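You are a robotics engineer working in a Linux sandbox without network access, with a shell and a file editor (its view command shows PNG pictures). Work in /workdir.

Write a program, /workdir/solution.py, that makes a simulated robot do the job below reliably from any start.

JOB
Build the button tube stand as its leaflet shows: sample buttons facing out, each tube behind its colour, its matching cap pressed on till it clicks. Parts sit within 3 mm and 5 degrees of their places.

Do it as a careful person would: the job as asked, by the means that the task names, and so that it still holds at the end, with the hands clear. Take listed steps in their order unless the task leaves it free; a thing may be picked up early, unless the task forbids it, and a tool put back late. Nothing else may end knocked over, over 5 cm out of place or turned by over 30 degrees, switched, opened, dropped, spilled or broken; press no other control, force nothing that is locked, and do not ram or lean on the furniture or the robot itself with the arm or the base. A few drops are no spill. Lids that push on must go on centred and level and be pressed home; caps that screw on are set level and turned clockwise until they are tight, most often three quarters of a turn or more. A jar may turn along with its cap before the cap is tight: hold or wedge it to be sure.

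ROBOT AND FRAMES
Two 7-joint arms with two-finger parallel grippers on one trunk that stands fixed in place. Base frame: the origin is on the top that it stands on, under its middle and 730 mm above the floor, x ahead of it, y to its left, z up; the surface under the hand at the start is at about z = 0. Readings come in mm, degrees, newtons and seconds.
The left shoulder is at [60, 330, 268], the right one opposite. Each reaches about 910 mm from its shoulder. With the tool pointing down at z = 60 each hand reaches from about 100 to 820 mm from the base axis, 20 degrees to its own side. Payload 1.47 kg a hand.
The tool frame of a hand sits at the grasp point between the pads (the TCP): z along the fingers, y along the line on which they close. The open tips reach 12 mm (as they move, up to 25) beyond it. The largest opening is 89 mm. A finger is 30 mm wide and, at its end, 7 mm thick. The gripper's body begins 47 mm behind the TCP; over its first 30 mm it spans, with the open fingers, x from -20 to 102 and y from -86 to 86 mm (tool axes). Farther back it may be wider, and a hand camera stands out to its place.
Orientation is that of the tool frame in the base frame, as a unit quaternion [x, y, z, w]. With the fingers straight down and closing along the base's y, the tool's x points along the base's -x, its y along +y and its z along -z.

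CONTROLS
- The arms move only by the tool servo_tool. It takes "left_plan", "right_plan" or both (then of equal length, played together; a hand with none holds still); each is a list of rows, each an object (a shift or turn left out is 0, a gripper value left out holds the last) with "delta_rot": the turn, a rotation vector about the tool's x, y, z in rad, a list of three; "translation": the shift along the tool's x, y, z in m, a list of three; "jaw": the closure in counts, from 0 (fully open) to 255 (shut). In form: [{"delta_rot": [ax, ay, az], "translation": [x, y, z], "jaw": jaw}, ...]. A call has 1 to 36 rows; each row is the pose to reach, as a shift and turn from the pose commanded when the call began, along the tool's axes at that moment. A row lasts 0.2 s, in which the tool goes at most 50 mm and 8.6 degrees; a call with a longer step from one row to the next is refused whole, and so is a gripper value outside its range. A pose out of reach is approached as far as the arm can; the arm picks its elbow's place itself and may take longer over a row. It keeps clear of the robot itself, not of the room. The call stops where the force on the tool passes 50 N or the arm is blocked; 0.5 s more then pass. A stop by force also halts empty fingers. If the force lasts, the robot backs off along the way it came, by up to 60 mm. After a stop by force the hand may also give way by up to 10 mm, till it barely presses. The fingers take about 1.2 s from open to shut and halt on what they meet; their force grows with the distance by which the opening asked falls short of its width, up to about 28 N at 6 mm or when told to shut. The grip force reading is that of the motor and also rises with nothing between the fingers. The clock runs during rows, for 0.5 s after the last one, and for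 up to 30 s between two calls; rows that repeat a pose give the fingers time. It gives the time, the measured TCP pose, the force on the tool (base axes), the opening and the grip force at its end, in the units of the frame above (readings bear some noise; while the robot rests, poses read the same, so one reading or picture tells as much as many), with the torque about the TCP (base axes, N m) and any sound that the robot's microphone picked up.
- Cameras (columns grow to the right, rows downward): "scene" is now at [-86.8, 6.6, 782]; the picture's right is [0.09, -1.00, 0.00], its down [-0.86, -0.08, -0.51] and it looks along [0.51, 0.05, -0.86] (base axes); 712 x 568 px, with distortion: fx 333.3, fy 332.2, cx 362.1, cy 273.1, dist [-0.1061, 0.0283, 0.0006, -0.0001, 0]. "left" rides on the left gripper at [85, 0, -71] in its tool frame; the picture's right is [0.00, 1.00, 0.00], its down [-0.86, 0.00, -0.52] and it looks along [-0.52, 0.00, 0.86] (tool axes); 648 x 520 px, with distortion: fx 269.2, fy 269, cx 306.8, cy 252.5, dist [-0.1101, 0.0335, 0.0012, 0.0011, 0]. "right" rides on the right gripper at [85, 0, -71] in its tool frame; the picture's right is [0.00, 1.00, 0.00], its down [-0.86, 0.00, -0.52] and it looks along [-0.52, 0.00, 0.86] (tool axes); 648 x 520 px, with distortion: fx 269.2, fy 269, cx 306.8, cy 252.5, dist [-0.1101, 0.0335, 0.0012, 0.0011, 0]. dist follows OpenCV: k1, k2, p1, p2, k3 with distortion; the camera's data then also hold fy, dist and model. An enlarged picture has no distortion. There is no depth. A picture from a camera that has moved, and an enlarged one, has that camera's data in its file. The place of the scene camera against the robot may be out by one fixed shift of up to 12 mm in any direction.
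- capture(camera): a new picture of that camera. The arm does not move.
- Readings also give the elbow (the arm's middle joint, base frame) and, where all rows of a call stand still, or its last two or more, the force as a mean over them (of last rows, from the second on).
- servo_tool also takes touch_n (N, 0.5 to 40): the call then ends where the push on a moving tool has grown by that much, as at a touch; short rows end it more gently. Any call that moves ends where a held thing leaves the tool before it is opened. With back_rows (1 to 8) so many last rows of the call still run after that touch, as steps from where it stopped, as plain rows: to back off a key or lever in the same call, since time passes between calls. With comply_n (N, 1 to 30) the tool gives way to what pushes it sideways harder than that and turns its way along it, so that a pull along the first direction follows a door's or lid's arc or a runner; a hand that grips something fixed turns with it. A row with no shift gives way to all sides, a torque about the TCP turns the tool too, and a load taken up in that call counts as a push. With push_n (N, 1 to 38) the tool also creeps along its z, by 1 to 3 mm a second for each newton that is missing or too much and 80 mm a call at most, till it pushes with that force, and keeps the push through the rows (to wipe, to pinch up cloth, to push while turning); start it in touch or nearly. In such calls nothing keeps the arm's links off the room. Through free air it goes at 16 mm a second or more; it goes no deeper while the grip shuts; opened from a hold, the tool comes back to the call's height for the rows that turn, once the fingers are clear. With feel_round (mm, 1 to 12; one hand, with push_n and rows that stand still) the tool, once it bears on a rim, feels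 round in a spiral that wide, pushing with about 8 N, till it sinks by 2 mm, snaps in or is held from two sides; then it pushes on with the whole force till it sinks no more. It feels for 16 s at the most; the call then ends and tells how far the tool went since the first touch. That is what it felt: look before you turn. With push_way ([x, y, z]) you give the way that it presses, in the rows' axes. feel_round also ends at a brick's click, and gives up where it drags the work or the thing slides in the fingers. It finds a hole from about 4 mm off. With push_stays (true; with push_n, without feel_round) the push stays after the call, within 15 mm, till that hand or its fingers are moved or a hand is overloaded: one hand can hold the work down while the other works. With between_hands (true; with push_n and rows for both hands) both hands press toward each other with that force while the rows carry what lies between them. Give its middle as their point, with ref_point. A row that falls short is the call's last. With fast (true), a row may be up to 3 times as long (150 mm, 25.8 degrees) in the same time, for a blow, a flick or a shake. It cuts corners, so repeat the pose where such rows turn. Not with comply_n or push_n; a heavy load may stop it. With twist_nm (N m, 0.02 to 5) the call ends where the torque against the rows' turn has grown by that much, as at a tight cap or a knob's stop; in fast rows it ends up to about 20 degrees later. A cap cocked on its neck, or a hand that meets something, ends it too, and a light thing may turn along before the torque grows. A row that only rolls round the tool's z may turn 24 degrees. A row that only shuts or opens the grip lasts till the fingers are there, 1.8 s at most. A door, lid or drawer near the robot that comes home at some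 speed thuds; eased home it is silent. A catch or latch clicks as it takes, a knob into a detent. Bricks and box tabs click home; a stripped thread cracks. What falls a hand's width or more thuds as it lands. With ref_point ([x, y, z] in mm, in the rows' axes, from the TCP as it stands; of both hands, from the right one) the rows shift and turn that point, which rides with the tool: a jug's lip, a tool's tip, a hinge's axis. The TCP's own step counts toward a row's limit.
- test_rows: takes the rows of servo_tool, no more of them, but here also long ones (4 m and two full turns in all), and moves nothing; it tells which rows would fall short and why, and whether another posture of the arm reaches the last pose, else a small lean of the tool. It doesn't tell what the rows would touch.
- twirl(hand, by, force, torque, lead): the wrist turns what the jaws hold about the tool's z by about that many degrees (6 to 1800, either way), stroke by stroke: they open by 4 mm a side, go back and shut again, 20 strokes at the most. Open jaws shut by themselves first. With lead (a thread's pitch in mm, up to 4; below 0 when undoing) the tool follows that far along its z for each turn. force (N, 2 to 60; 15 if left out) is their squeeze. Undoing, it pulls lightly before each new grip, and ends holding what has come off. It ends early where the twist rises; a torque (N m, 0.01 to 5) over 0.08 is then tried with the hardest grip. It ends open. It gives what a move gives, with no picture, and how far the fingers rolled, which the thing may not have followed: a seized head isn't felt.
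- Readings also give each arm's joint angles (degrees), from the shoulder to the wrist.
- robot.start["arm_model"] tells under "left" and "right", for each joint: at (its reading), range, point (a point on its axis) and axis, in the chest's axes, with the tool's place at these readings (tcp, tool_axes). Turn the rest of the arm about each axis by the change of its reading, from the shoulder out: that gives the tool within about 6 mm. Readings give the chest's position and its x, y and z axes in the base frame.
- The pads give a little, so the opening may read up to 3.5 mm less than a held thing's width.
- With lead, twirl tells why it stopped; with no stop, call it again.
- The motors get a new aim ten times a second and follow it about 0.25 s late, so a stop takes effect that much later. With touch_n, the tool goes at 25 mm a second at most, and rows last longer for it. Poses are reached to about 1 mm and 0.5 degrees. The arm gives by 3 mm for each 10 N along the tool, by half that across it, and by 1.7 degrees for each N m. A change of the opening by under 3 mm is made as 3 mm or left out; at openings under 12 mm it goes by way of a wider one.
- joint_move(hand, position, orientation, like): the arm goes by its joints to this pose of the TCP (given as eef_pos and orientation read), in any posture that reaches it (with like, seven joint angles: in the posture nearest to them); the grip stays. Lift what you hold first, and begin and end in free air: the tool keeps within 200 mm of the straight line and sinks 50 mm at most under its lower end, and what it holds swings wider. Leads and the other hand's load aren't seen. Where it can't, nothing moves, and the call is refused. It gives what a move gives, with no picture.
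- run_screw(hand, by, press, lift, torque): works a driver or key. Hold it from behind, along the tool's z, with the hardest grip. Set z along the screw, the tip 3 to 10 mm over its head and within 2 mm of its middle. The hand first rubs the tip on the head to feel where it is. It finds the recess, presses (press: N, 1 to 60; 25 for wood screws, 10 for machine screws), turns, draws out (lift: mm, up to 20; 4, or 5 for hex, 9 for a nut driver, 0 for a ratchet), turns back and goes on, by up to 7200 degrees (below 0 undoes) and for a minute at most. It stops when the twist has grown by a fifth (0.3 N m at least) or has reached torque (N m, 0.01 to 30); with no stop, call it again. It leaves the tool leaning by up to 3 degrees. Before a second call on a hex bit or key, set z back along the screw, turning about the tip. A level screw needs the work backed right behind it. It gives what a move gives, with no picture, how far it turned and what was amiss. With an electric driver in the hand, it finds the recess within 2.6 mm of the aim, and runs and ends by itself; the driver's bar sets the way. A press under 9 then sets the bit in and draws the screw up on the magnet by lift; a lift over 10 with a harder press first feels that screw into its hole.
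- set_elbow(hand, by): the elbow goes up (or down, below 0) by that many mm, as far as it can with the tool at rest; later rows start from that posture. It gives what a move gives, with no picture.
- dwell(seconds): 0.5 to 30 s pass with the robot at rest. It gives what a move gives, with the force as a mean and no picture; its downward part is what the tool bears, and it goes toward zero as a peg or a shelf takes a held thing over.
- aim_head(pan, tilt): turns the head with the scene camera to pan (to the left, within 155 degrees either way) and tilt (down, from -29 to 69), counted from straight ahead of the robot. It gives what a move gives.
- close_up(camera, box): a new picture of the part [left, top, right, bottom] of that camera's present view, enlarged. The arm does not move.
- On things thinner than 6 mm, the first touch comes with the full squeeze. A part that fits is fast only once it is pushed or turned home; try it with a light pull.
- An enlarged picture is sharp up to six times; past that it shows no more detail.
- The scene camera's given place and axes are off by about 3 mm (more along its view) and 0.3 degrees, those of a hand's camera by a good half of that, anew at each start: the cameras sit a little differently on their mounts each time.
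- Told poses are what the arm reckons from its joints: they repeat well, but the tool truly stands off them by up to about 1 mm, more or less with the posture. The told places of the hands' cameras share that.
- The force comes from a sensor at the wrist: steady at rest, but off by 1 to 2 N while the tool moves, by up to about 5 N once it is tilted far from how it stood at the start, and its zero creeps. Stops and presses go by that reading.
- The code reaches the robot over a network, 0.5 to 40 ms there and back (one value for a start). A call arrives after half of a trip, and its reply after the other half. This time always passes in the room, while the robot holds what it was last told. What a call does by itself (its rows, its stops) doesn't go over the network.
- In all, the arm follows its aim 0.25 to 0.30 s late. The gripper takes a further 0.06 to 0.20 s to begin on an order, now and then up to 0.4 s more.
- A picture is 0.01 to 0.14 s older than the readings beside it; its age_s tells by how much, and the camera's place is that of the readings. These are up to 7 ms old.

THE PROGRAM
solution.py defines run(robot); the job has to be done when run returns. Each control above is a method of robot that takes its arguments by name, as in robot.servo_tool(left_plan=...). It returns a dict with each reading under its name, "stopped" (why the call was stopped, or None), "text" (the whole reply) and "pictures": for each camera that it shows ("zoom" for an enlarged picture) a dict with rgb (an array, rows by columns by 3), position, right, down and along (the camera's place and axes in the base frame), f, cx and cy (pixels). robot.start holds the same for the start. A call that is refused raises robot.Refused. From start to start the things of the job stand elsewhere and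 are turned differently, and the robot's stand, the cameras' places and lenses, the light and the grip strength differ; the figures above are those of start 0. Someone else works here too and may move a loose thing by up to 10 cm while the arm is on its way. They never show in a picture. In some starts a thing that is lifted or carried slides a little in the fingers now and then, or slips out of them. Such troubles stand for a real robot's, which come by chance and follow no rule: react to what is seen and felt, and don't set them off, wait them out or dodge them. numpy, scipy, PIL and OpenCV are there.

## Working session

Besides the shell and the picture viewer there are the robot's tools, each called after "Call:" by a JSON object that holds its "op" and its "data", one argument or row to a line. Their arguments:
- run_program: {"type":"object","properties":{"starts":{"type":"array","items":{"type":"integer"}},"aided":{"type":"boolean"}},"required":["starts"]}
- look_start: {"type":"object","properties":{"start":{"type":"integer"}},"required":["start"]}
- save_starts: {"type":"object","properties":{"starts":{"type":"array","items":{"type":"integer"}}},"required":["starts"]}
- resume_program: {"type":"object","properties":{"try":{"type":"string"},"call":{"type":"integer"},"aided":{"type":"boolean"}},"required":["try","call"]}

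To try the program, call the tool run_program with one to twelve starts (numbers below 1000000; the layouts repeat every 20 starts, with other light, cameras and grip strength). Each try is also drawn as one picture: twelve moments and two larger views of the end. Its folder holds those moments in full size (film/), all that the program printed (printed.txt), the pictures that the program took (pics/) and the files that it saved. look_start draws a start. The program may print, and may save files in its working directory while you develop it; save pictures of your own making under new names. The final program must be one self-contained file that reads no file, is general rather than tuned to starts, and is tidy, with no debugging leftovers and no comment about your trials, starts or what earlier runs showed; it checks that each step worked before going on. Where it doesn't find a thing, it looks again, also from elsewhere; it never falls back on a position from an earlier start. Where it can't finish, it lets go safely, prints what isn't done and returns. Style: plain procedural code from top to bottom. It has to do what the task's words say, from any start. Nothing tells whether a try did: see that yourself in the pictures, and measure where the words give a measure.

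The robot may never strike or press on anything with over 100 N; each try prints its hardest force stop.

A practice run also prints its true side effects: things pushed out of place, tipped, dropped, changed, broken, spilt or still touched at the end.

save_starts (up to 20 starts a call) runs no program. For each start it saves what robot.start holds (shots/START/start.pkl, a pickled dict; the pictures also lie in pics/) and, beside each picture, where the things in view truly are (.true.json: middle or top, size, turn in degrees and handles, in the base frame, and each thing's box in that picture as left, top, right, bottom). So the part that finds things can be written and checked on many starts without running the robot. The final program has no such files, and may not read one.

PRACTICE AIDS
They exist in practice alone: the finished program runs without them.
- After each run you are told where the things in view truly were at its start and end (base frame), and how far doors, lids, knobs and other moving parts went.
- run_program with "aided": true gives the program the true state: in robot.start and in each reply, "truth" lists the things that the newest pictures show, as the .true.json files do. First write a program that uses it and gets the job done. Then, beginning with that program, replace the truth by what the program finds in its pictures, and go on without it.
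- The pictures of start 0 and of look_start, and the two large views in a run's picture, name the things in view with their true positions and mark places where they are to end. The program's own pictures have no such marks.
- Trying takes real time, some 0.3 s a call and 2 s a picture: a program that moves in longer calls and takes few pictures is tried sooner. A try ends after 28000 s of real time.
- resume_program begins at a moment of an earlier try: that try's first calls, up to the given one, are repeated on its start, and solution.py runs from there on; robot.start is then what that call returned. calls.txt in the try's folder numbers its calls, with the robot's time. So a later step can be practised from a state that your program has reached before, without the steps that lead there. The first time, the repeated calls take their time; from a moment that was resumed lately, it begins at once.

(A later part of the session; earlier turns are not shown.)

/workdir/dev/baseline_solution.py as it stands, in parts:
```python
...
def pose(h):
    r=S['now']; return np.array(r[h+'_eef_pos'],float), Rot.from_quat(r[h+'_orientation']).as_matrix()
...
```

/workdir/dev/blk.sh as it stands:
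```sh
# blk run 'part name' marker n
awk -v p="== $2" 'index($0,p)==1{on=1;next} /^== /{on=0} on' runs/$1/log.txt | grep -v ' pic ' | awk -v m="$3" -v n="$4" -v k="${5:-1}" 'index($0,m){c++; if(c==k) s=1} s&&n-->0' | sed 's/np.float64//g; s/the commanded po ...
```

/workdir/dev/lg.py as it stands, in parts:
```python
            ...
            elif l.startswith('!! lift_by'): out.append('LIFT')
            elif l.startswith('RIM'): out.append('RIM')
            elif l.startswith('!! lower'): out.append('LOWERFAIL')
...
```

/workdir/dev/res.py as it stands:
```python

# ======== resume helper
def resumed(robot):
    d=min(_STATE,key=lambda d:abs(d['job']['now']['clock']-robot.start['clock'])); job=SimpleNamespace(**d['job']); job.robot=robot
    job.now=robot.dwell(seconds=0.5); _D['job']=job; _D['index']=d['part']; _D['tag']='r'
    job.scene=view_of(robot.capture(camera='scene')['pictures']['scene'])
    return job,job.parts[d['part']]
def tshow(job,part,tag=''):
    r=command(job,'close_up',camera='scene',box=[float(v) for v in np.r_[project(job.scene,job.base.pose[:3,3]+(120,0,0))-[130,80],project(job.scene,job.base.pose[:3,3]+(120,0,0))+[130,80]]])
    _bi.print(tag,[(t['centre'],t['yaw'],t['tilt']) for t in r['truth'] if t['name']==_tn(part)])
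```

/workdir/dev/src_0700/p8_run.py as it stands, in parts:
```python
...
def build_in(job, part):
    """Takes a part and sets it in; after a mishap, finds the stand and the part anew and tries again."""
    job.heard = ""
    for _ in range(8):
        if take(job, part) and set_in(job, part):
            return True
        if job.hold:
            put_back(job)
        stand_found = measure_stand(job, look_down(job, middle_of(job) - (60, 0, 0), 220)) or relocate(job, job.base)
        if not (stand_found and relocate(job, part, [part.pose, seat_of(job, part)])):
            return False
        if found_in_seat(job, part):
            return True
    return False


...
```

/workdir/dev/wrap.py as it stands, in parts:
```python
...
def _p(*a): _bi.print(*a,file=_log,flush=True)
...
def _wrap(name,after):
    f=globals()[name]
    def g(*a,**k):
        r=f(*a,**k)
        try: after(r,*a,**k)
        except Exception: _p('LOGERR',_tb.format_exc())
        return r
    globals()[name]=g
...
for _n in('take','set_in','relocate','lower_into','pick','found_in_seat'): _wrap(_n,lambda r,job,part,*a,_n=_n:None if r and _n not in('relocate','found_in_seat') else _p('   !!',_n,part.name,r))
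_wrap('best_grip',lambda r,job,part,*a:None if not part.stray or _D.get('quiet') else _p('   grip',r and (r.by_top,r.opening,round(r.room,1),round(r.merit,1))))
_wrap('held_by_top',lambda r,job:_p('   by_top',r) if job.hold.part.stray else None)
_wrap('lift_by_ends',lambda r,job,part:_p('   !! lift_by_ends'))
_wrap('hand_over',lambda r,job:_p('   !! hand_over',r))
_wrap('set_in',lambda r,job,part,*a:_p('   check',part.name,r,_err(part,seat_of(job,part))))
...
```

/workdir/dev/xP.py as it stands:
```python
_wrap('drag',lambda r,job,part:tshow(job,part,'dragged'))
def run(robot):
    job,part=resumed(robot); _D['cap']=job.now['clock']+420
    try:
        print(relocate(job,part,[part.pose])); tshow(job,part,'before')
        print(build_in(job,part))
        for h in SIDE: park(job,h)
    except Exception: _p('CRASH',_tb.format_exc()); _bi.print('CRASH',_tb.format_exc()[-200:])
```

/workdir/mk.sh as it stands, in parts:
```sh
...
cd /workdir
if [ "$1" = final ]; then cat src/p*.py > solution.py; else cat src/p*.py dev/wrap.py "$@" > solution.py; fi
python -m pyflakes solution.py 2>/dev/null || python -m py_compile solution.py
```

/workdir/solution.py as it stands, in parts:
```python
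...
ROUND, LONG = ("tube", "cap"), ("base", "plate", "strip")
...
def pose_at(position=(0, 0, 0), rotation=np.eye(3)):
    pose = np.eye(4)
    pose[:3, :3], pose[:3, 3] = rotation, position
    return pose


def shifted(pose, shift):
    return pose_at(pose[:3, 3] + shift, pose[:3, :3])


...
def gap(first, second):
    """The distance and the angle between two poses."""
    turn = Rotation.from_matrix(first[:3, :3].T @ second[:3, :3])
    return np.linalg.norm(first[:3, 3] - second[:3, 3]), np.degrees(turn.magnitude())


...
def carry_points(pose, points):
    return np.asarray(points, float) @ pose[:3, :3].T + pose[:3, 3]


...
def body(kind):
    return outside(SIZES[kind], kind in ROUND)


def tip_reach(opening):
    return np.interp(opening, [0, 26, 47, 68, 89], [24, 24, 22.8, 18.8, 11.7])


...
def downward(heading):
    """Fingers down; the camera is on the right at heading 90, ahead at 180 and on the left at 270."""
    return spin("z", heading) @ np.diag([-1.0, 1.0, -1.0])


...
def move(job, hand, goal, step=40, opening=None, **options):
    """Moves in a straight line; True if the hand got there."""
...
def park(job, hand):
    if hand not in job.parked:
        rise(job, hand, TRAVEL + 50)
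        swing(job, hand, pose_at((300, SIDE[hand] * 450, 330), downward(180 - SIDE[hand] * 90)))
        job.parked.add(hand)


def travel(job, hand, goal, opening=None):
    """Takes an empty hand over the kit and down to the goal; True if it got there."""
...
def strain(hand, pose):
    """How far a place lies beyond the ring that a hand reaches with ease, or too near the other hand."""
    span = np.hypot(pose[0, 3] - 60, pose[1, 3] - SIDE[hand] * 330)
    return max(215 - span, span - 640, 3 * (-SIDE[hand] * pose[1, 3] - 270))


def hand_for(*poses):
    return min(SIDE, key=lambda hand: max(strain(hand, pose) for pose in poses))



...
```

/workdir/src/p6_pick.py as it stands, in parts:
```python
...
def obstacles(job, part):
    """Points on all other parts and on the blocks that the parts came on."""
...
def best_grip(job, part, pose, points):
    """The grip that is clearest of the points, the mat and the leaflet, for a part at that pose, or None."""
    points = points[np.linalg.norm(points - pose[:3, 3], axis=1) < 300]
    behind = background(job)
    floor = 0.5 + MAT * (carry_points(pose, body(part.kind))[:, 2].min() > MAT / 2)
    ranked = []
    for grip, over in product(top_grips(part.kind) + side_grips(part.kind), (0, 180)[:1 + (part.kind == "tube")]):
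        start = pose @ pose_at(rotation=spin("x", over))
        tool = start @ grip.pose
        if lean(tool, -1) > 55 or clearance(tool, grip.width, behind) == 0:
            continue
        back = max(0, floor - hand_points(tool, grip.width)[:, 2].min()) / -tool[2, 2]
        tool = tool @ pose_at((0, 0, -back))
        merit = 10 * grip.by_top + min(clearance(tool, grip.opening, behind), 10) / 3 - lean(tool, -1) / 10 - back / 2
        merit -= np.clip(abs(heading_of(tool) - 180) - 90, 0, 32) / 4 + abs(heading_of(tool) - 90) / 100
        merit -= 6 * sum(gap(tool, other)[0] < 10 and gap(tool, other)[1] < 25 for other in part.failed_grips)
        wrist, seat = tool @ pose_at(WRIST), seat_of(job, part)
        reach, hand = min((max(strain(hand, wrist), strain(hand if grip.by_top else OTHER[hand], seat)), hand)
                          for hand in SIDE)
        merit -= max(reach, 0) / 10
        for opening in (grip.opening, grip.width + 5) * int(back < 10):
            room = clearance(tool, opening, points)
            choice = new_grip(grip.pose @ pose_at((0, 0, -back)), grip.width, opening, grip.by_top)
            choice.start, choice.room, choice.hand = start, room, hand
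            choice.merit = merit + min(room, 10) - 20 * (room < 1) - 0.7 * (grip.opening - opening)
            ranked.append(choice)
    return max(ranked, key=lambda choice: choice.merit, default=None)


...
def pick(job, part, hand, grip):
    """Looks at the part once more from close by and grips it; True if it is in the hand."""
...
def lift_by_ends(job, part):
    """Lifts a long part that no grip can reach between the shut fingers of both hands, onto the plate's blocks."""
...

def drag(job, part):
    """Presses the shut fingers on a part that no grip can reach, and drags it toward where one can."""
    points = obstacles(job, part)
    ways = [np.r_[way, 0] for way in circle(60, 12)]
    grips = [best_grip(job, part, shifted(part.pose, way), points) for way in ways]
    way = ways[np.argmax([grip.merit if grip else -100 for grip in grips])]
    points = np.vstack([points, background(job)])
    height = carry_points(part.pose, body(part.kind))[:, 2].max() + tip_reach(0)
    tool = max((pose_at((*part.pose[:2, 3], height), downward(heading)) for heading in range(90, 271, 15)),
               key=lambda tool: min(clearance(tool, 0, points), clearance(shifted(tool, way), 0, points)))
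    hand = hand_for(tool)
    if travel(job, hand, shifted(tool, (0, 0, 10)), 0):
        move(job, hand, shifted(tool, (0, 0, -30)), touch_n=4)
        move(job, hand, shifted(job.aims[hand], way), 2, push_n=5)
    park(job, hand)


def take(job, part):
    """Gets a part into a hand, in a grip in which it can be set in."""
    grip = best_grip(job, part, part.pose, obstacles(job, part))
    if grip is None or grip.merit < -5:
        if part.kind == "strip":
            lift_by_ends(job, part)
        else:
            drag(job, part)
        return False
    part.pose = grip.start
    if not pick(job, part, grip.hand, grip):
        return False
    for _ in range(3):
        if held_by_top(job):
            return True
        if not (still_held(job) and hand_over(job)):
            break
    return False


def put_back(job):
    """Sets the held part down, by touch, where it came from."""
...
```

Call:
{"op": "resume_program", "data": {
  "try": "025_start25",
  "call": 177,
  "aided": true
}}

```text
start 25: the program ran to its end; ended at 495 s after 59 calls; force stops 0; side effects: none; picture: runs/029_start25/film.png
truly, at the start (base frame, mm): holed plate middle [405.0, 50.0, 26.0], turned -90.0 degrees; sample strip middle [488.0, 50.0, 31.0], turned -90.0 degrees; end piece middle [270.0, 295.0, 45.0], turned -90.0 degrees; end piece middle [270.0, -195.0, 45.0], turned -90.0 degrees; orange button tube middle [415.0, 345.0, 54.0], turned -90.0 degrees; pink button tube middle [350.0, 275.0, 54.0], turned -90.0 degrees; purple button tube middle [480.0, 345.0, 54.0], turned -90.0 degrees; blue button tube middle [350.0, 415.0, 54.0], turned -90.0 degrees; teal button tube middle [415.0, 415.0, 54.0], turned -90.0 degrees; white button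 tube middle [350.0, 345.0, 54.0], turned -90.0 degrees; black button tube middle [415.0, 275.0, 54.0], turned -90.0 degrees; orange tube cap middle [364.0, -242.0, 19.0], turned -116.0 degrees; pink tube cap middle [415.0, -315.0, 19.0], turned -90.0 degrees; purple tube cap middle [415.0, -175.0, 19.0], turned -90.0 degrees; blue tube cap middle [470.0, -234.0, 19.0], turned 103.0 degrees; teal tube cap middle [350.0, -175.0, 19.0], turned -90.0 degrees
truly, at the end (base frame, mm): holed plate middle [302.0, 50.0, 78.0], turned -90.0 degrees; sample strip middle [488.0, 50.0, 31.0], turned -90.0 degrees; end piece middle [303.0, 203.0, 56.0], turned -90.0 degrees; end piece middle [301.0, -104.0, 56.0], turned 90.0 degrees; orange button tube middle [415.0, 345.0, 54.0], turned -90.0 degrees; pink button tube middle [350.0, 275.0, 54.0], turned -90.0 degrees; purple button tube middle [480.0, 345.0, 54.0], turned -90.0 degrees; blue button tube middle [350.0, 415.0, 54.0], turned -90.0 degrees; teal button tube middle [415.0, 415.0, 54.0], turned -90.0 degrees; white button tube middle [350.0, 345.0, 54.0], turned -90.0 degrees; black button tube middle [415.0, 275.0, 54.0], turned -90.0 degrees; orange tube cap middle [364.0, -242.0, 19.0], turned -116.0 degrees; pink tube cap middle [415.0, -315.0, 19.0], turned -90.0 degrees; purple tube cap middle [415.0, -175.0, 19.0], turned -90.0 degrees; blue tube cap middle [470.0, -234.0, 19.0], turned 103.0 degrees; teal tube cap middle [350.0, -175.0, 19.0], turned -90.0 degrees
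True
before [([379.0, 48.0, 26.0], -90.0, 0)]
dragged [([385.0, 46.0, 26.0], -90.0, 0)]
True
```

Call:
{"op": "resume_program", "data": {
  "try": "028_start36",
  "call": 203,
  "aided": true
}}

```text
start 36: the program ran to its end; ended at 724 s after 175 calls; force stops 0; side effects: none; picture: runs/030_start36/film.png
truly, at the start (base frame, mm): holed plate middle [405.0, -150.0, 26.0], turned -90.0 degrees; sample strip middle [488.0, -150.0, 31.0], turned -90.0 degrees; end piece middle [270.0, 95.0, 45.0], turned -90.0 degrees; end piece middle [270.0, -395.0, 45.0], turned -90.0 degrees; orange button tube middle [415.0, 145.0, 54.0], turned -90.0 degrees; pink button tube middle [350.0, 75.0, 54.0], turned -90.0 degrees; purple button tube middle [480.0, 145.0, 54.0], turned -90.0 degrees; blue button tube middle [350.0, 215.0, 54.0], turned -90.0 degrees; teal button tube middle [415.0, 215.0, 54.0], turned -90.0 degrees; white button tube middle [350.0, 145.0, 54.0], turned -90.0 degrees; black button tube middle [415.0, 75.0, 54.0], turned -90.0 degrees; orange tube cap middle [350.0, -445.0, 19.0], turned -90.0 degrees; pink tube cap middle [415.0, -515.0, 19.0], turned -90.0 degrees; purple tube cap middle [402.0, -361.0, 19.0], turned 75.0 degrees; blue tube cap middle [480.0, -445.0, 19.0], turned -90.0 degrees; teal tube cap middle [350.0, -375.0, 19.0], turned -90.0 degrees
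truly, at the end (base frame, mm): holed plate middle [302.0, -154.0, 78.0], turned -89.0 degrees; sample strip middle [254.0, -155.0, 41.0], turned -90.0 degrees; end piece middle [301.0, -1.0, 56.0], turned -89.0 degrees; end piece middle [304.0, -307.0, 56.0], turned -89.0 degrees; orange button tube middle [415.0, 145.0, 54.0], turned -90.0 degrees; pink button tube middle [301.0, -73.0, 64.0], turned 124.0 degrees; purple button tube middle [301.0, -114.0, 64.0], turned -101.0 degrees; blue button tube middle [302.0, -154.0, 64.0], turned -91.0 degrees; teal button tube middle [415.0, 215.0, 54.0], turned -90.0 degrees; white button tube middle [350.0, 145.0, 54.0], turned -90.0 degrees; black button tube middle [415.0, 75.0, 54.0], turned -90.0 degrees; orange tube cap middle [350.0, -445.0, 19.0], turned -90.0 degrees; pink tube cap middle [415.0, -515.0, 19.0], turned -90.0 degrees; purple tube cap middle [402.0, -361.0, 19.0], turned 75.0 degrees; blue tube cap middle [480.0, -445.0, 19.0], turned -90.0 degrees; teal tube cap middle [350.0, -375.0, 19.0], turned -90.0 degrees
True
before [([357.0, -80.0, 23.0], -178.0, 90)]
dragged [([359.0, -80.0, 23.0], -174.0, 90)]
dragged [([358.0, -81.0, 23.0], -177.0, 90)]
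dragged [([357.0, -83.0, 23.0], 5.0, 90)]
dragged [([357.0, -83.0, 23.0], 4.0, 90)]
dragged [([360.0, -85.0, 23.0], 7.0, 90)]
dragged [([365.0, -90.0, 23.0], -164.0, 90)]
True
```

Call:
{"op": "resume_program", "data": {
  "try": "028_start33",
  "call": 123,
  "aided": true
}}

```text
start 33: the program ran to its end; ended at 561 s after 157 calls; force stops 0; side effects: none; picture: runs/031_start33/film.png
truly, at the start (base frame, mm): holed plate middle [355.0, 0.0, 26.0], turned -90.0 degrees; sample strip middle [438.0, 0.0, 31.0], turned -90.0 degrees; end piece middle [220.0, 245.0, 45.0], turned -90.0 degrees; end piece middle [220.0, -245.0, 45.0], turned -90.0 degrees; orange button tube middle [365.0, 295.0, 54.0], turned -90.0 degrees; pink button tube middle [300.0, 225.0, 54.0], turned -90.0 degrees; purple button tube middle [430.0, 295.0, 54.0], turned -90.0 degrees; blue button tube middle [300.0, 365.0, 54.0], turned -90.0 degrees; teal button tube middle [365.0, 365.0, 54.0], turned -90.0 degrees; white button tube middle [300.0, 295.0, 54.0], turned -90.0 degrees; black button tube middle [365.0, 225.0, 54.0], turned -90.0 degrees; orange tube cap middle [300.0, -295.0, 19.0], turned -90.0 degrees; pink tube cap middle [365.0, -365.0, 19.0], turned -90.0 degrees; purple tube cap middle [374.0, -242.0, 19.0], turned 166.0 degrees; blue tube cap middle [439.0, -284.0, 19.0], turned -36.0 degrees; teal tube cap middle [300.0, -225.0, 19.0], turned -90.0 degrees
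truly, at the end (base frame, mm): holed plate middle [253.0, -4.0, 78.0], turned -90.0 degrees; sample strip middle [204.0, -5.0, 41.0], turned -90.0 degrees; end piece middle [252.0, 149.0, 56.0], turned -90.0 degrees; end piece middle [253.0, -157.0, 56.0], turned -90.0 degrees; orange button tube middle [365.0, 295.0, 54.0], turned -90.0 degrees; pink button tube middle [300.0, 225.0, 54.0], turned -90.0 degrees; purple button tube middle [430.0, 295.0, 54.0], turned -90.0 degrees; blue button tube middle [326.0, 309.0, 23.0], turned -158.0 degrees; teal button tube middle [365.0, 365.0, 54.0], turned -90.0 degrees; white button tube middle [301.0, 296.0, 54.0], turned -92.0 degrees; black button tube middle [365.0, 225.0, 54.0], turned -90.0 degrees; orange tube cap middle [300.0, -295.0, 19.0], turned -90.0 degrees; pink tube cap middle [365.0, -365.0, 19.0], turned -90.0 degrees; purple tube cap middle [374.0, -242.0, 19.0], turned 166.0 degrees; blue tube cap middle [439.0, -284.0, 19.0], turned -36.0 degrees; teal tube cap middle [300.0, -225.0, 19.0], turned -90.0 degrees
True
before [([325.0, 308.0, 23.0], -158.0, 90)]
dragged [([325.0, 308.0, 23.0], -158.0, 90)]
dragged [([326.0, 309.0, 23.0], -158.0, 90)]
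dragged [([326.0, 309.0, 23.0], -158.0, 90)]
dragged [([325.0, 308.0, 23.0], -158.0, 90)]
dragged [([326.0, 308.0, 23.0], -158.0, 90)]
dragged [([326.0, 309.0, 23.0], -158.0, 90)]
dragged [([326.0, 309.0, 23.0], -158.0, 90)]
dragged [([326.0, 309.0, 23.0], -158.0, 90)]
False
```

Call:
{"op": "resume_program", "data": {
  "try": "025_start22",
  "call": 113,
  "aided": true
}}

```text
start 22: the program ran to its end; ended at 636 s after 154 calls; force stops 0; side effects: none; picture: runs/032_start22/film.png
truly, at the start (base frame, mm): holed plate middle [355.0, 0.0, 26.0], turned -90.0 degrees; sample strip middle [438.0, 0.0, 31.0], turned -90.0 degrees; end piece middle [220.0, 245.0, 45.0], turned -90.0 degrees; end piece middle [220.0, -245.0, 45.0], turned -90.0 degrees; orange button tube middle [365.0, 295.0, 54.0], turned -90.0 degrees; pink button tube middle [300.0, 225.0, 54.0], turned -90.0 degrees; purple button tube middle [430.0, 295.0, 54.0], turned -90.0 degrees; blue button tube middle [300.0, 365.0, 54.0], turned -90.0 degrees; teal button tube middle [365.0, 365.0, 54.0], turned -90.0 degrees; white button tube middle [300.0, 295.0, 54.0], turned -90.0 degrees; black button tube middle [365.0, 225.0, 54.0], turned -90.0 degrees; orange tube cap middle [319.0, -309.0, 19.0], turned 88.0 degrees; pink tube cap middle [365.0, -365.0, 19.0], turned -90.0 degrees; purple tube cap middle [365.0, -225.0, 19.0], turned -90.0 degrees; blue tube cap middle [441.0, -290.0, 19.0], turned 115.0 degrees; teal tube cap middle [300.0, -225.0, 19.0], turned -90.0 degrees
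truly, at the end (base frame, mm): holed plate middle [355.0, 0.0, 26.0], turned -90.0 degrees; sample strip middle [438.0, 0.0, 31.0], turned -90.0 degrees; end piece middle [251.0, 153.0, 56.0], turned 90.0 degrees; end piece middle [289.0, -278.0, 15.0], turned 172.0 degrees; orange button tube middle [365.0, 295.0, 54.0], turned -90.0 degrees; pink button tube middle [300.0, 225.0, 54.0], turned -90.0 degrees; purple button tube middle [430.0, 295.0, 54.0], turned -90.0 degrees; blue button tube middle [300.0, 365.0, 54.0], turned -90.0 degrees; teal button tube middle [365.0, 365.0, 54.0], turned -90.0 degrees; white button tube middle [300.0, 295.0, 54.0], turned -90.0 degrees; black button tube middle [365.0, 225.0, 54.0], turned -90.0 degrees; orange tube cap middle [321.0, -312.0, 19.0], turned 89.0 degrees; pink tube cap middle [365.0, -365.0, 19.0], turned -90.0 degrees; purple tube cap middle [365.0, -225.0, 19.0], turned -90.0 degrees; blue tube cap middle [441.0, -290.0, 19.0], turned 115.0 degrees; teal tube cap middle [342.0, -284.0, 19.0], turned -63.0 degrees
True
before [([251.0, 153.0, 56.0], 90.0, 0), ([283.0, -196.0, 27.0], -92.0, 90)]
dragged [([251.0, 153.0, 56.0], 90.0, 0), ([306.0, -189.0, 28.0], -83.0, 90)]
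dragged [([251.0, 153.0, 56.0], 90.0, 0), ([278.0, -194.0, 27.0], -88.0, 90)]
dragged [([251.0, 153.0, 56.0], 90.0, 0), ([304.0, -190.0, 28.0], -89.0, 90)]
dragged [([251.0, 153.0, 56.0], 90.0, 0), ([294.0, -198.0, 15.0], 174.0, 90)]
dragged [([251.0, 153.0, 56.0], 90.0, 0), ([285.0, -221.0, 15.0], 174.0, 90)]
dragged [([251.0, 153.0, 56.0], 90.0, 0), ([288.0, -248.0, 15.0], 172.0, 90)]
dragged [([251.0, 153.0, 56.0], 90.0, 0), ([289.0, -278.0, 15.0], 172.0, 90)]
CRASH on.py", line 1419, in command
    if job.now['clock']>_D.get('cap',1300): raise SystemError('time cap')
                                            ^^^^^^^^^^^^^^^^^^^^^^^^^^^^^
SystemError: time cap
```

Call:
{"op": "resume_program", "data": {
  "try": "028_start29",
  "call": 206,
  "aided": true
}}

```text
start 29: the program ran to its end; ended at 583 s after 121 calls; force stops 0; side effects: none; picture: runs/033_start29/film.png
truly, at the start (base frame, mm): holed plate middle [355.0, 0.0, 26.0], turned -90.0 degrees; sample strip middle [438.0, 0.0, 31.0], turned -90.0 degrees; end piece middle [220.0, 245.0, 45.0], turned -90.0 degrees; end piece middle [220.0, -245.0, 45.0], turned -90.0 degrees; orange button tube middle [365.0, 295.0, 54.0], turned -90.0 degrees; pink button tube middle [300.0, 225.0, 54.0], turned -90.0 degrees; purple button tube middle [430.0, 295.0, 54.0], turned -90.0 degrees; blue button tube middle [300.0, 365.0, 54.0], turned -90.0 degrees; teal button tube middle [365.0, 365.0, 54.0], turned -90.0 degrees; white button tube middle [300.0, 295.0, 54.0], turned -90.0 degrees; black button tube middle [365.0, 225.0, 54.0], turned -90.0 degrees; orange tube cap middle [300.0, -295.0, 19.0], turned -90.0 degrees; pink tube cap middle [365.0, -365.0, 19.0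], turned -90.0 degrees; purple tube cap middle [365.0, -225.0, 19.0], turned -90.0 degrees; blue tube cap middle [447.0, -299.0, 19.0], turned -86.0 degrees; teal tube cap middle [300.0, -225.0, 19.0], turned -90.0 degrees
truly, at the end (base frame, mm): holed plate middle [253.0, -5.0, 78.0], turned -90.0 degrees; sample strip middle [204.0, -6.0, 41.0], turned -90.0 degrees; end piece middle [252.0, 148.0, 56.0], turned -90.0 degrees; end piece middle [253.0, -158.0, 56.0], turned -90.0 degrees; orange button tube middle [365.0, 295.0, 54.0], turned -90.0 degrees; pink button tube middle [253.0, 75.0, 64.0], turned 156.0 degrees; purple button tube middle [252.0, 35.0, 64.0], turned 171.0 degrees; blue button tube middle [253.0, -5.0, 64.0], turned -96.0 degrees; teal button tube middle [365.0, 365.0, 54.0], turned -90.0 degrees; white button tube middle [300.0, 295.0, 54.0], turned -90.0 degrees; black button tube middle [365.0, 225.0, 54.0], turned -90.0 degrees; orange tube cap middle [300.0, -295.0, 19.0], turned -90.0 degrees; pink tube cap middle [365.0, -365.0, 19.0], turned -90.0 degrees; purple tube cap middle [365.0, -225.0, 19.0], turned -90.0 degrees; blue tube cap middle [447.0, -299.0, 19.0], turned -86.0 degrees; teal tube cap middle [300.0, -225.0, 19.0], turned -90.0 degrees
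True
before [([48.0, 114.0, 14.0], 117.0, 90)]
True
```

```bash
cd /workdir; show(){ grep -v ' pic ' runs/$1/log.txt | awk -v m="$2" -v n="$3" -v k="${4:-1}" 'index($0,m){c++; if(c==k) s=1} s&&n-->0' | sed 's/np.float64//g; s/the commanded pose is now the measured one//; s/array//g; s/stopped in row/STOP/; s/the force on the tool changed by as much/touch/; s/J \[[^]]*\]//; s/  */ /g' | cut -c1-150; }; declare -f show > dev/show.sh; for r in 029_start25 030_start36 031_start33; do echo "## $r"; show $r "   grip" 22 | grep -v "grip (" | head -8; done; grep -c . runs/032_start22/log.txt; grep "   grip" runs/032_start22/log.txt | sed 's/np.float64//g; s/   grip//' | tr '\n' ' ' | cut -c1-2600
```

```text
## 029_start25
 20 l 413.7 joint at [378.5 47.4 204.6] hd 89.8 ln 0.1 F [-0.4, -0.1, 0.0] w 88.4 
 21 l 415.4 servo at [378.3 48.5 154.7] hd 90.0 ln 0.0 F [-0.7, -0.3, 0.2] w 0.0 
 22 l 419.6 servo at [379. 48. 65.2] hd 90.0 ln 0.0 F [-0.4, -0.1, 0.2] w 0.0 {'touch_n': 6} 
 23 l 421.0 servo at [379.4 47.9 55.1] hd 90.0 ln 0.0 F [-0.7, 0.0, 0.4] w 0.0 {'touch_n': 4} STOP 1 (left hand): touch 
 24 l 424.7 servo at [408.4 47.6 55.2] hd 90.0 ln 0.2 F [-4.4, 0.4, 7.2] w 0.0 {'push_n': 5} 
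 25 l 426.5 servo at [408. 48.6 203.5] hd 90.0 ln 0.0 F [-0.8, 0.1, 0.2] w 0.0 
 26 l 428.7 joint at [299.8 450.5 329.6] hd 90.2 ln 0.2 F [-0.6, -0.2, 0.0] w 0.0 
 !! take holed plate False
## 030_start36
 11 r 372.6 joint at [358.7 -79.7 204.7] hd 255.0 ln 0.2 F [-0.1, 0.2, -0.3] w 87.5 
 12 r 374.3 servo at [358.4 -80.3 155.2] hd 255.0 ln 0.2 F [0.0, 0.2, -0.3] w 0.0 
 13 r 378.2 servo at [358.5 -80.2 71.5] hd 255.0 ln 0.2 F [0.0, 0.2, -0.1] w 0.0 {'touch_n': 6} 
 14 r 379.6 servo at [359.6 -79.9 60.9] hd 255.0 ln 0.0 F [-0.2, 0.4, 0.4] w 0.0 {'touch_n': 4} STOP 1 (right hand): the force on the tool changed by 
 15 r 383.1 servo at [389.3 -80.4 49.4] hd 255.0 ln 0.2 F [-0.1, 0.2, -0.4] w 0.0 {'push_n': 5} 
 16 r 385.1 servo at [388.3 -80.7 204.7] hd 255.0 ln 0.1 F [-0.1, 0.0, -0.5] w 0.0 
 17 r 387.3 joint at [ 300.1 -450.3 330.2] hd 269.8 ln 0.3 F [0.2, 0.4, -0.3] w 0.0 
 !! take pink tube False
## 031_start33
 20 l 256.2 joint at [324.7 308.1 204.5] hd 90.3 ln 0.1 F [-0.1, -0.5, 0.0] w 87.8 
 21 l 258.0 servo at [324.6 308.2 154.4] hd 89.9 ln 0.2 F [0.1, -0.4, 0.0] w 0.0 
 22 l 261.9 servo at [326.1 308.3 82.4] hd 89.9 ln 0.1 F [0.1, -0.6, 1.5] w 0.0 {'touch_n': 6} STOP 3 (left hand): touch 
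 23 l 263.5 servo at [324. 308.9 204.3] hd 89.9 ln 0.0 F [-0.2, -0.5, -0.5] w 0.0 
 24 l 265.0 joint at [300.2 450.6 330. ] hd 89.9 ln 0.1 F [0.1, -0.4, -0.4] w 0.0 
 !! take blue tube False
 26 l 269.2 joint at [280.2 -3.8 220. ] hd 180.1 ln 0.3 F [-0.1, -0.5, -0.3] w 0.0 
 27 l 272.2 servo at [280.3 -3.8 219.9] hd 180.1 ln 0.3 F [-0.1, -0.5, -0.2] w 87.8 
309
 (False, (66.0), (0.0), (-34.0))  (False, (66.0), (0.0), (-32.8))  (False, (66.0), (0.0), (-32.8))  (False, (66.0), (0.0), (-32.8))  (False, (66.0), (0.0), (-33.8))  (False, (66.0), (0.0), (-35.4))  (False, (66.0), (0.0), (-36.6))  (False, (66.0), (0.0), (-37.0))  (False, (66.0), (0.0), (-36.5))  (False, (66.0), (0.0), (-35.3))  (False, (66.0), (0.0), (-33.8))  (False, (66.0), (0.0), (-32.8))  (False, (66.0), (0.0), (-32.8))  (False, (66.0), (0.0), (-31.0))  (False, (66.0), (0.0), (-31.0))  (False, (66.0), (0.0), (-31.0))  (False, (66.0), (0.0), (-31.0))  (False, (66.0), (0.0), (-31.0))  (False, (66.0), (0.0), (-31.0))  (False, (66.0), (0.0), (-31.0))  (False, (66.0), (1.6), (-9.4))  (False, (66.0), (0.0), (-31.0))  (False, (66.0), (0.0), (-31.0))  (False, (66.0), (0.0), (-31.0))  (False, (66.0), (0.0), (-31.0))  (False, (66.0), (0.0), (-31.0))  (False, (66.0), (1.3), (-10.0))  (False, (66.0), (0.0), (-30.6))  (False, (66.0), (0.0), (-30.6))  (False, (66.0), (0.0), (-30.6))  (False, (66.0), (0.0), (-31.1))  (False, (66.0), (0.0), (-32.6))  (False, (66.0), (0.0), (-33.8))  (False, (66.0), (0.0), (-34.3))  (False, (66.0), (0.0), (-33.9))  (False, (66.0), (0.0), (-32.7))  (False, (66.0), (0.5), (-30.7))  (False, (66.0), (0.0), (-30.6))  (False, (66.0), (0.0), (-30.6))  (False, (66.0), (0.0), (-31.1))  (False, (66.0), (0.0), (-31.1))  (False, (66.0), (0.0), (-31.1))  (False, (66.0), (0.0), (-31.1))  (False, (66.0), (0.0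), (-31.1))  (False, (66.0), (0.0), (-31.1))  (False, (66.0), (0.0), (-31.8))  (False, (66.0), (0.0), (-32.2))  (False, (66.0), (0.9), (-30.8))  (False, (66.0), (0.0), (-31.1))  (False, (66.0), (0.0), (-31.1))  (False, (66.0), (0.0), (-31.1))  (False, (66.0), (0.0), (-31.1))  (False, (66.0), (0.0), (-25.4))  (False, (66.0), (0.0), (-25.4))  (False, (66.0), (0.0), (-25.4))  (False, (66.0), (0.0), (-25.4))  (False, (66.0), (0.0), (-25.4))  (False, (66.0), (0.0), (-25.4))  (False, (66.0), (0.0), (-25.4))  (False, (66.0), (0.0), (-25.4))  (False, (66.0), (0.0), (-25.4))  (False, (66.0), (1.9), (-3.6))  (False, (66.0), (0.0), (-25.4))  (False, (66.0), (0.0), (-25.4))  (False, (66.0), (0.0), (-25.4))  (False, (66.0), (0.0), (-25.4))  (False, (66.0), (0.0), (-25.4))  (False, (66.0), (0.0), (-25.4))  (False, (66.0), (0.0), (-25.4))  (False, (66.0), (0.0), (-25.4))  (False, (66.0), (0.0), (-25.4))  (False, (66.0), (0.0), (-25.4))  (False, (66.0), (0.0), (-25.4))  (False, (66.0), (0.0), (-25.4))  (False, (66.0), (0.0), (-25.4))  (False, (66.0), (0.2), (-25.2))  (False, (66.0), (0.0), (-25.4))  (False, (66.0), (0.0), (-25.4))  (False, (66.0), (0.0), (-25
```

```bash
cd /workdir; ls -ld --time-style=+%H:%M runs/028_start28 runs/029* runs/03[0-3]* | awk '{print $6,$7}'; ls -l --time-style=+%H:%M solution.py; python - <<'E'
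def sub(f,a,b):
    s=open(f).read(); assert s.count(a)==1,(f,a[:50],s.count(a)); open(f,'w').write(s.replace(a,b))
f='src/p6_pick.py'; s=open(f).read()
a=s.index('def drag('); b=s.index('def take(')
s=s[:a]+'''def drag(job, part):
    """Presses the shut fingers on a part that no grip can reach, and drags or rolls it toward where one can."""
    points = obstacles(job, part)

    def prospect(heading):
        grips = [best_grip(job, part, shifted(part.pose, downward(heading) @ (far, 0, 0)), points) for far in (20, 50)]
        return sum(grip.merit if grip else -100 for grip in grips)

    heading = max(range(0, 360, 30), key=prospect)
    height = carry_points(part.pose, body(part.kind))[:, 2].max() + tip_reach(0)
    tool = pose_at((*part.pose[:2, 3], height), downward(90 + (heading - 90) % 180))
    hand = hand_for(tool)
    if travel(job, hand, shifted(tool, (0, 0, 10)), 0):
        move(job, hand, shifted(tool, (0, 0, -30)), touch_n=4)
        move(job, hand, shifted(job.aims[hand], downward(heading) @ (26, 0, 0)), 2, push_n=5)
    park(job, hand)


def make_room(job, part):
    """Sets aside the nearest tube or cap that stands loose beside a part; False if there is none."""
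    loose = [other for other in job.parts if other.kind in ROUND and not (other is part or other.seated)]
    other = min(loose, key=lambda other: gap(other.pose, part.pose)[0], default=None)
    if other is None or gap(other.pose, part.pose)[0] > 80:
        return False
    points = obstacles(job, other)
    grip = best_grip(job, other, other.pose, points)
    if grip and pick(job, other, grip.hand, grip):
        places = [shifted(job.hold.origin, (*(job.base.pose - other.pose)[:2, 3] + (x, y), 0))
                  for x in range(-40, 161, 25) for y in range(-375, 376, 25)]
        job.hold.origin = max(places, key=lambda place: min(-strain(grip.hand, place) + 50,
                                                            np.linalg.norm((points - place[:3, 3])[:, :2], axis=1).min()))
        put_back(job)
    return True


'''+s[b:]
open(f,'w').write(s)
sub(f,'''    if grip is None or grip.merit < -5:
        if part.kind == "strip":
            lift_by_ends(job, part)
        else:
            drag(job, part)
        return False
''','''    merit = grip.merit if grip else -100
    if part.kind == "strip" and merit < 0:
        lift_by_ends(job, part)
        return False
    if merit < -12:
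        if not make_room(job, part):
            drag(job, part)
        return False
''')
sub(f,'- 20 * (room < 1)','- 30 * (room < 1)')
sub('src/p8_run.py','range(8)','range(10)')
s=open('dev/wrap.py').read()
s=s.replace("if not part.stray or _D.get('quiet') else","if not part.stray or 'prospect' in [f.name for f in _tb.extract_stack()] else")
s=s.replace("_wrap('hand_over'","_wrap('drag',lambda r,job,part:_p('   !! drag'))\n_wrap('make_room',lambda r,job,part:_p('   !! make_room',r))\n_wrap('hand_over'")
open('dev/wrap.py','w').write(s)
s=open('dev/lg.py').read()
s=s.replace("            elif l.startswith('RIM')","            elif l.startswith('!! drag'): out.append('DRAG')\n            elif l.startswith('!! make_room True'): out.append('ROOM')\n            elif l.startswith('RIM')")
open('dev/lg.py','w').write(s)
E
./mk.sh dev/res.py dev/state.py dev/xP.py
```

```text
08:06 runs/028_start28
08:43 runs/029_start25
09:05 runs/030_start36
09:23 runs/031_start33
09:43 runs/032_start22
10:01 runs/033_start29
-rw-r--r-- 1 agent agent 155014 08:29 solution.py
```

Call:
{"op": "resume_program", "data": {
  "try": "028_start36",
  "call": 203,
  "aided": true
}}

```text
start 36: the program ran to its end; ended at 604 s after 118 calls; force stops 0; side effects: none; picture: runs/034_start36/film.png
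truly, at the start (base frame, mm): holed plate middle [405.0, -150.0, 26.0], turned -90.0 degrees; sample strip middle [488.0, -150.0, 31.0], turned -90.0 degrees; end piece middle [270.0, 95.0, 45.0], turned -90.0 degrees; end piece middle [270.0, -395.0, 45.0], turned -90.0 degrees; orange button tube middle [415.0, 145.0, 54.0], turned -90.0 degrees; pink button tube middle [350.0, 75.0, 54.0], turned -90.0 degrees; purple button tube middle [480.0, 145.0, 54.0], turned -90.0 degrees; blue button tube middle [350.0, 215.0, 54.0], turned -90.0 degrees; teal button tube middle [415.0, 215.0, 54.0], turned -90.0 degrees; white button tube middle [350.0, 145.0, 54.0], turned -90.0 degrees; black button tube middle [415.0, 75.0, 54.0], turned -90.0 degrees; orange tube cap middle [350.0, -445.0, 19.0], turned -90.0 degrees; pink tube cap middle [415.0, -515.0, 19.0], turned -90.0 degrees; purple tube cap middle [402.0, -361.0, 19.0], turned 75.0 degrees; blue tube cap middle [480.0, -445.0, 19.0], turned -90.0 degrees; teal tube cap middle [350.0, -375.0, 19.0], turned -90.0 degrees
truly, at the end (base frame, mm): holed plate middle [303.0, -154.0, 78.0], turned -90.0 degrees; sample strip middle [255.0, -155.0, 41.0], turned -90.0 degrees; end piece middle [303.0, -1.0, 56.0], turned -90.0 degrees; end piece middle [304.0, -307.0, 56.0], turned -90.0 degrees; orange button tube middle [415.0, 145.0, 54.0], turned -90.0 degrees; pink button tube middle [302.0, -74.0, 64.0], turned -86.0 degrees; purple button tube middle [303.0, -114.0, 64.0], turned -102.0 degrees; blue button tube middle [303.0, -154.0, 64.0], turned -92.0 degrees; teal button tube middle [415.0, 215.0, 54.0], turned -90.0 degrees; white button tube middle [350.0, 145.0, 54.0], turned -90.0 degrees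; black button tube middle [415.0, 75.0, 54.0], turned -90.0 degrees; orange tube cap middle [350.0, -445.0, 19.0], turned -90.0 degrees; pink tube cap middle [415.0, -515.0, 19.0], turned -90.0 degrees; purple tube cap middle [402.0, -361.0, 19.0], turned 75.0 degrees; blue tube cap middle [480.0, -445.0, 19.0], turned -90.0 degrees; teal tube cap middle [350.0, -375.0, 19.0], turned -90.0 degrees
True
before [([357.0, -80.0, 23.0], -178.0, 90)]
dragged [([357.0, -90.0, 23.0], -176.0, 90)]
dragged [([363.0, -92.0, 23.0], 11.0, 90)]
dragged [([378.0, -105.0, 23.0], 19.0, 90)]
True
```

Call:
{"op": "resume_program", "data": {
  "try": "028_start33",
  "call": 123,
  "aided": true
}}

```text
start 33: the program ran to its end; ended at 452 s after 125 calls; force stops 0; side effects: none; picture: runs/035_start33/film.png
truly, at the start (base frame, mm): holed plate middle [355.0, 0.0, 26.0], turned -90.0 degrees; sample strip middle [438.0, 0.0, 31.0], turned -90.0 degrees; end piece middle [220.0, 245.0, 45.0], turned -90.0 degrees; end piece middle [220.0, -245.0, 45.0], turned -90.0 degrees; orange button tube middle [365.0, 295.0, 54.0], turned -90.0 degrees; pink button tube middle [300.0, 225.0, 54.0], turned -90.0 degrees; purple button tube middle [430.0, 295.0, 54.0], turned -90.0 degrees; blue button tube middle [300.0, 365.0, 54.0], turned -90.0 degrees; teal button tube middle [365.0, 365.0, 54.0], turned -90.0 degrees; white button tube middle [300.0, 295.0, 54.0], turned -90.0 degrees; black button tube middle [365.0, 225.0, 54.0], turned -90.0 degrees; orange tube cap middle [300.0, -295.0, 19.0], turned -90.0 degrees; pink tube cap middle [365.0, -365.0, 19.0], turned -90.0 degrees; purple tube cap middle [374.0, -242.0, 19.0], turned 166.0 degrees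; blue tube cap middle [439.0, -284.0, 19.0], turned -36.0 degrees; teal tube cap middle [300.0, -225.0, 19.0], turned -90.0 degrees
truly, at the end (base frame, mm): holed plate middle [253.0, -4.0, 78.0], turned -90.0 degrees; sample strip middle [204.0, -5.0, 41.0], turned -90.0 degrees; end piece middle [252.0, 149.0, 56.0], turned -90.0 degrees; end piece middle [253.0, -157.0, 56.0], turned -90.0 degrees; orange button tube middle [402.0, -179.0, 54.0], turned -90.0 degrees; pink button tube middle [300.0, 225.0, 54.0], turned -90.0 degrees; purple button tube middle [430.0, 295.0, 54.0], turned -90.0 degrees; blue button tube middle [253.0, -4.0, 64.0], turned 117.0 degrees; teal button tube middle [401.0, 370.0, 54.0], turned -90.0 degrees; white button tube middle [377.0, -4.0, 54.0], turned -98.0 degrees; black button tube middle [365.0, 225.0, 54.0], turned -90.0 degrees; orange tube cap middle [300.0, -295.0, 19.0], turned -90.0 degrees; pink tube cap middle [365.0, -365.0, 19.0], turned -90.0 degrees; purple tube cap middle [374.0, -242.0, 19.0], turned 166.0 degrees; blue tube cap middle [439.0, -284.0, 19.0], turned -36.0 degrees; teal tube cap middle [300.0, -225.0, 19.0], turned -90.0 degrees
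True
before [([325.0, 308.0, 23.0], -158.0, 90)]
True
```

```bash
cd /workdir && ls && cp -r src dev/src_1025 && wc -l src/* && cat mk.sh
```

```text
__pycache__
all_scene.png
dev
mk.sh
pics
runs
shots
solution.py
src
start0
v.png
v1.png
v2.png
   63 src/p0_head.py
  181 src/p1_geom.py
  205 src/p2_view.py
  139 src/p3_find.py
  153 src/p4_move.py
  147 src/p5_look.py
  333 src/p6_pick.py
  130 src/p7_place.py
   64 src/p8_run.py
 1415 total
#!/bin/bash
cd /workdir
if [ "$1" = final ]; then cat src/p*.py > solution.py; else cat src/p*.py dev/wrap.py "$@" > solution.py; fi
python -m pyflakes solution.py 2>/dev/null || python -m py_compile solution.py
```

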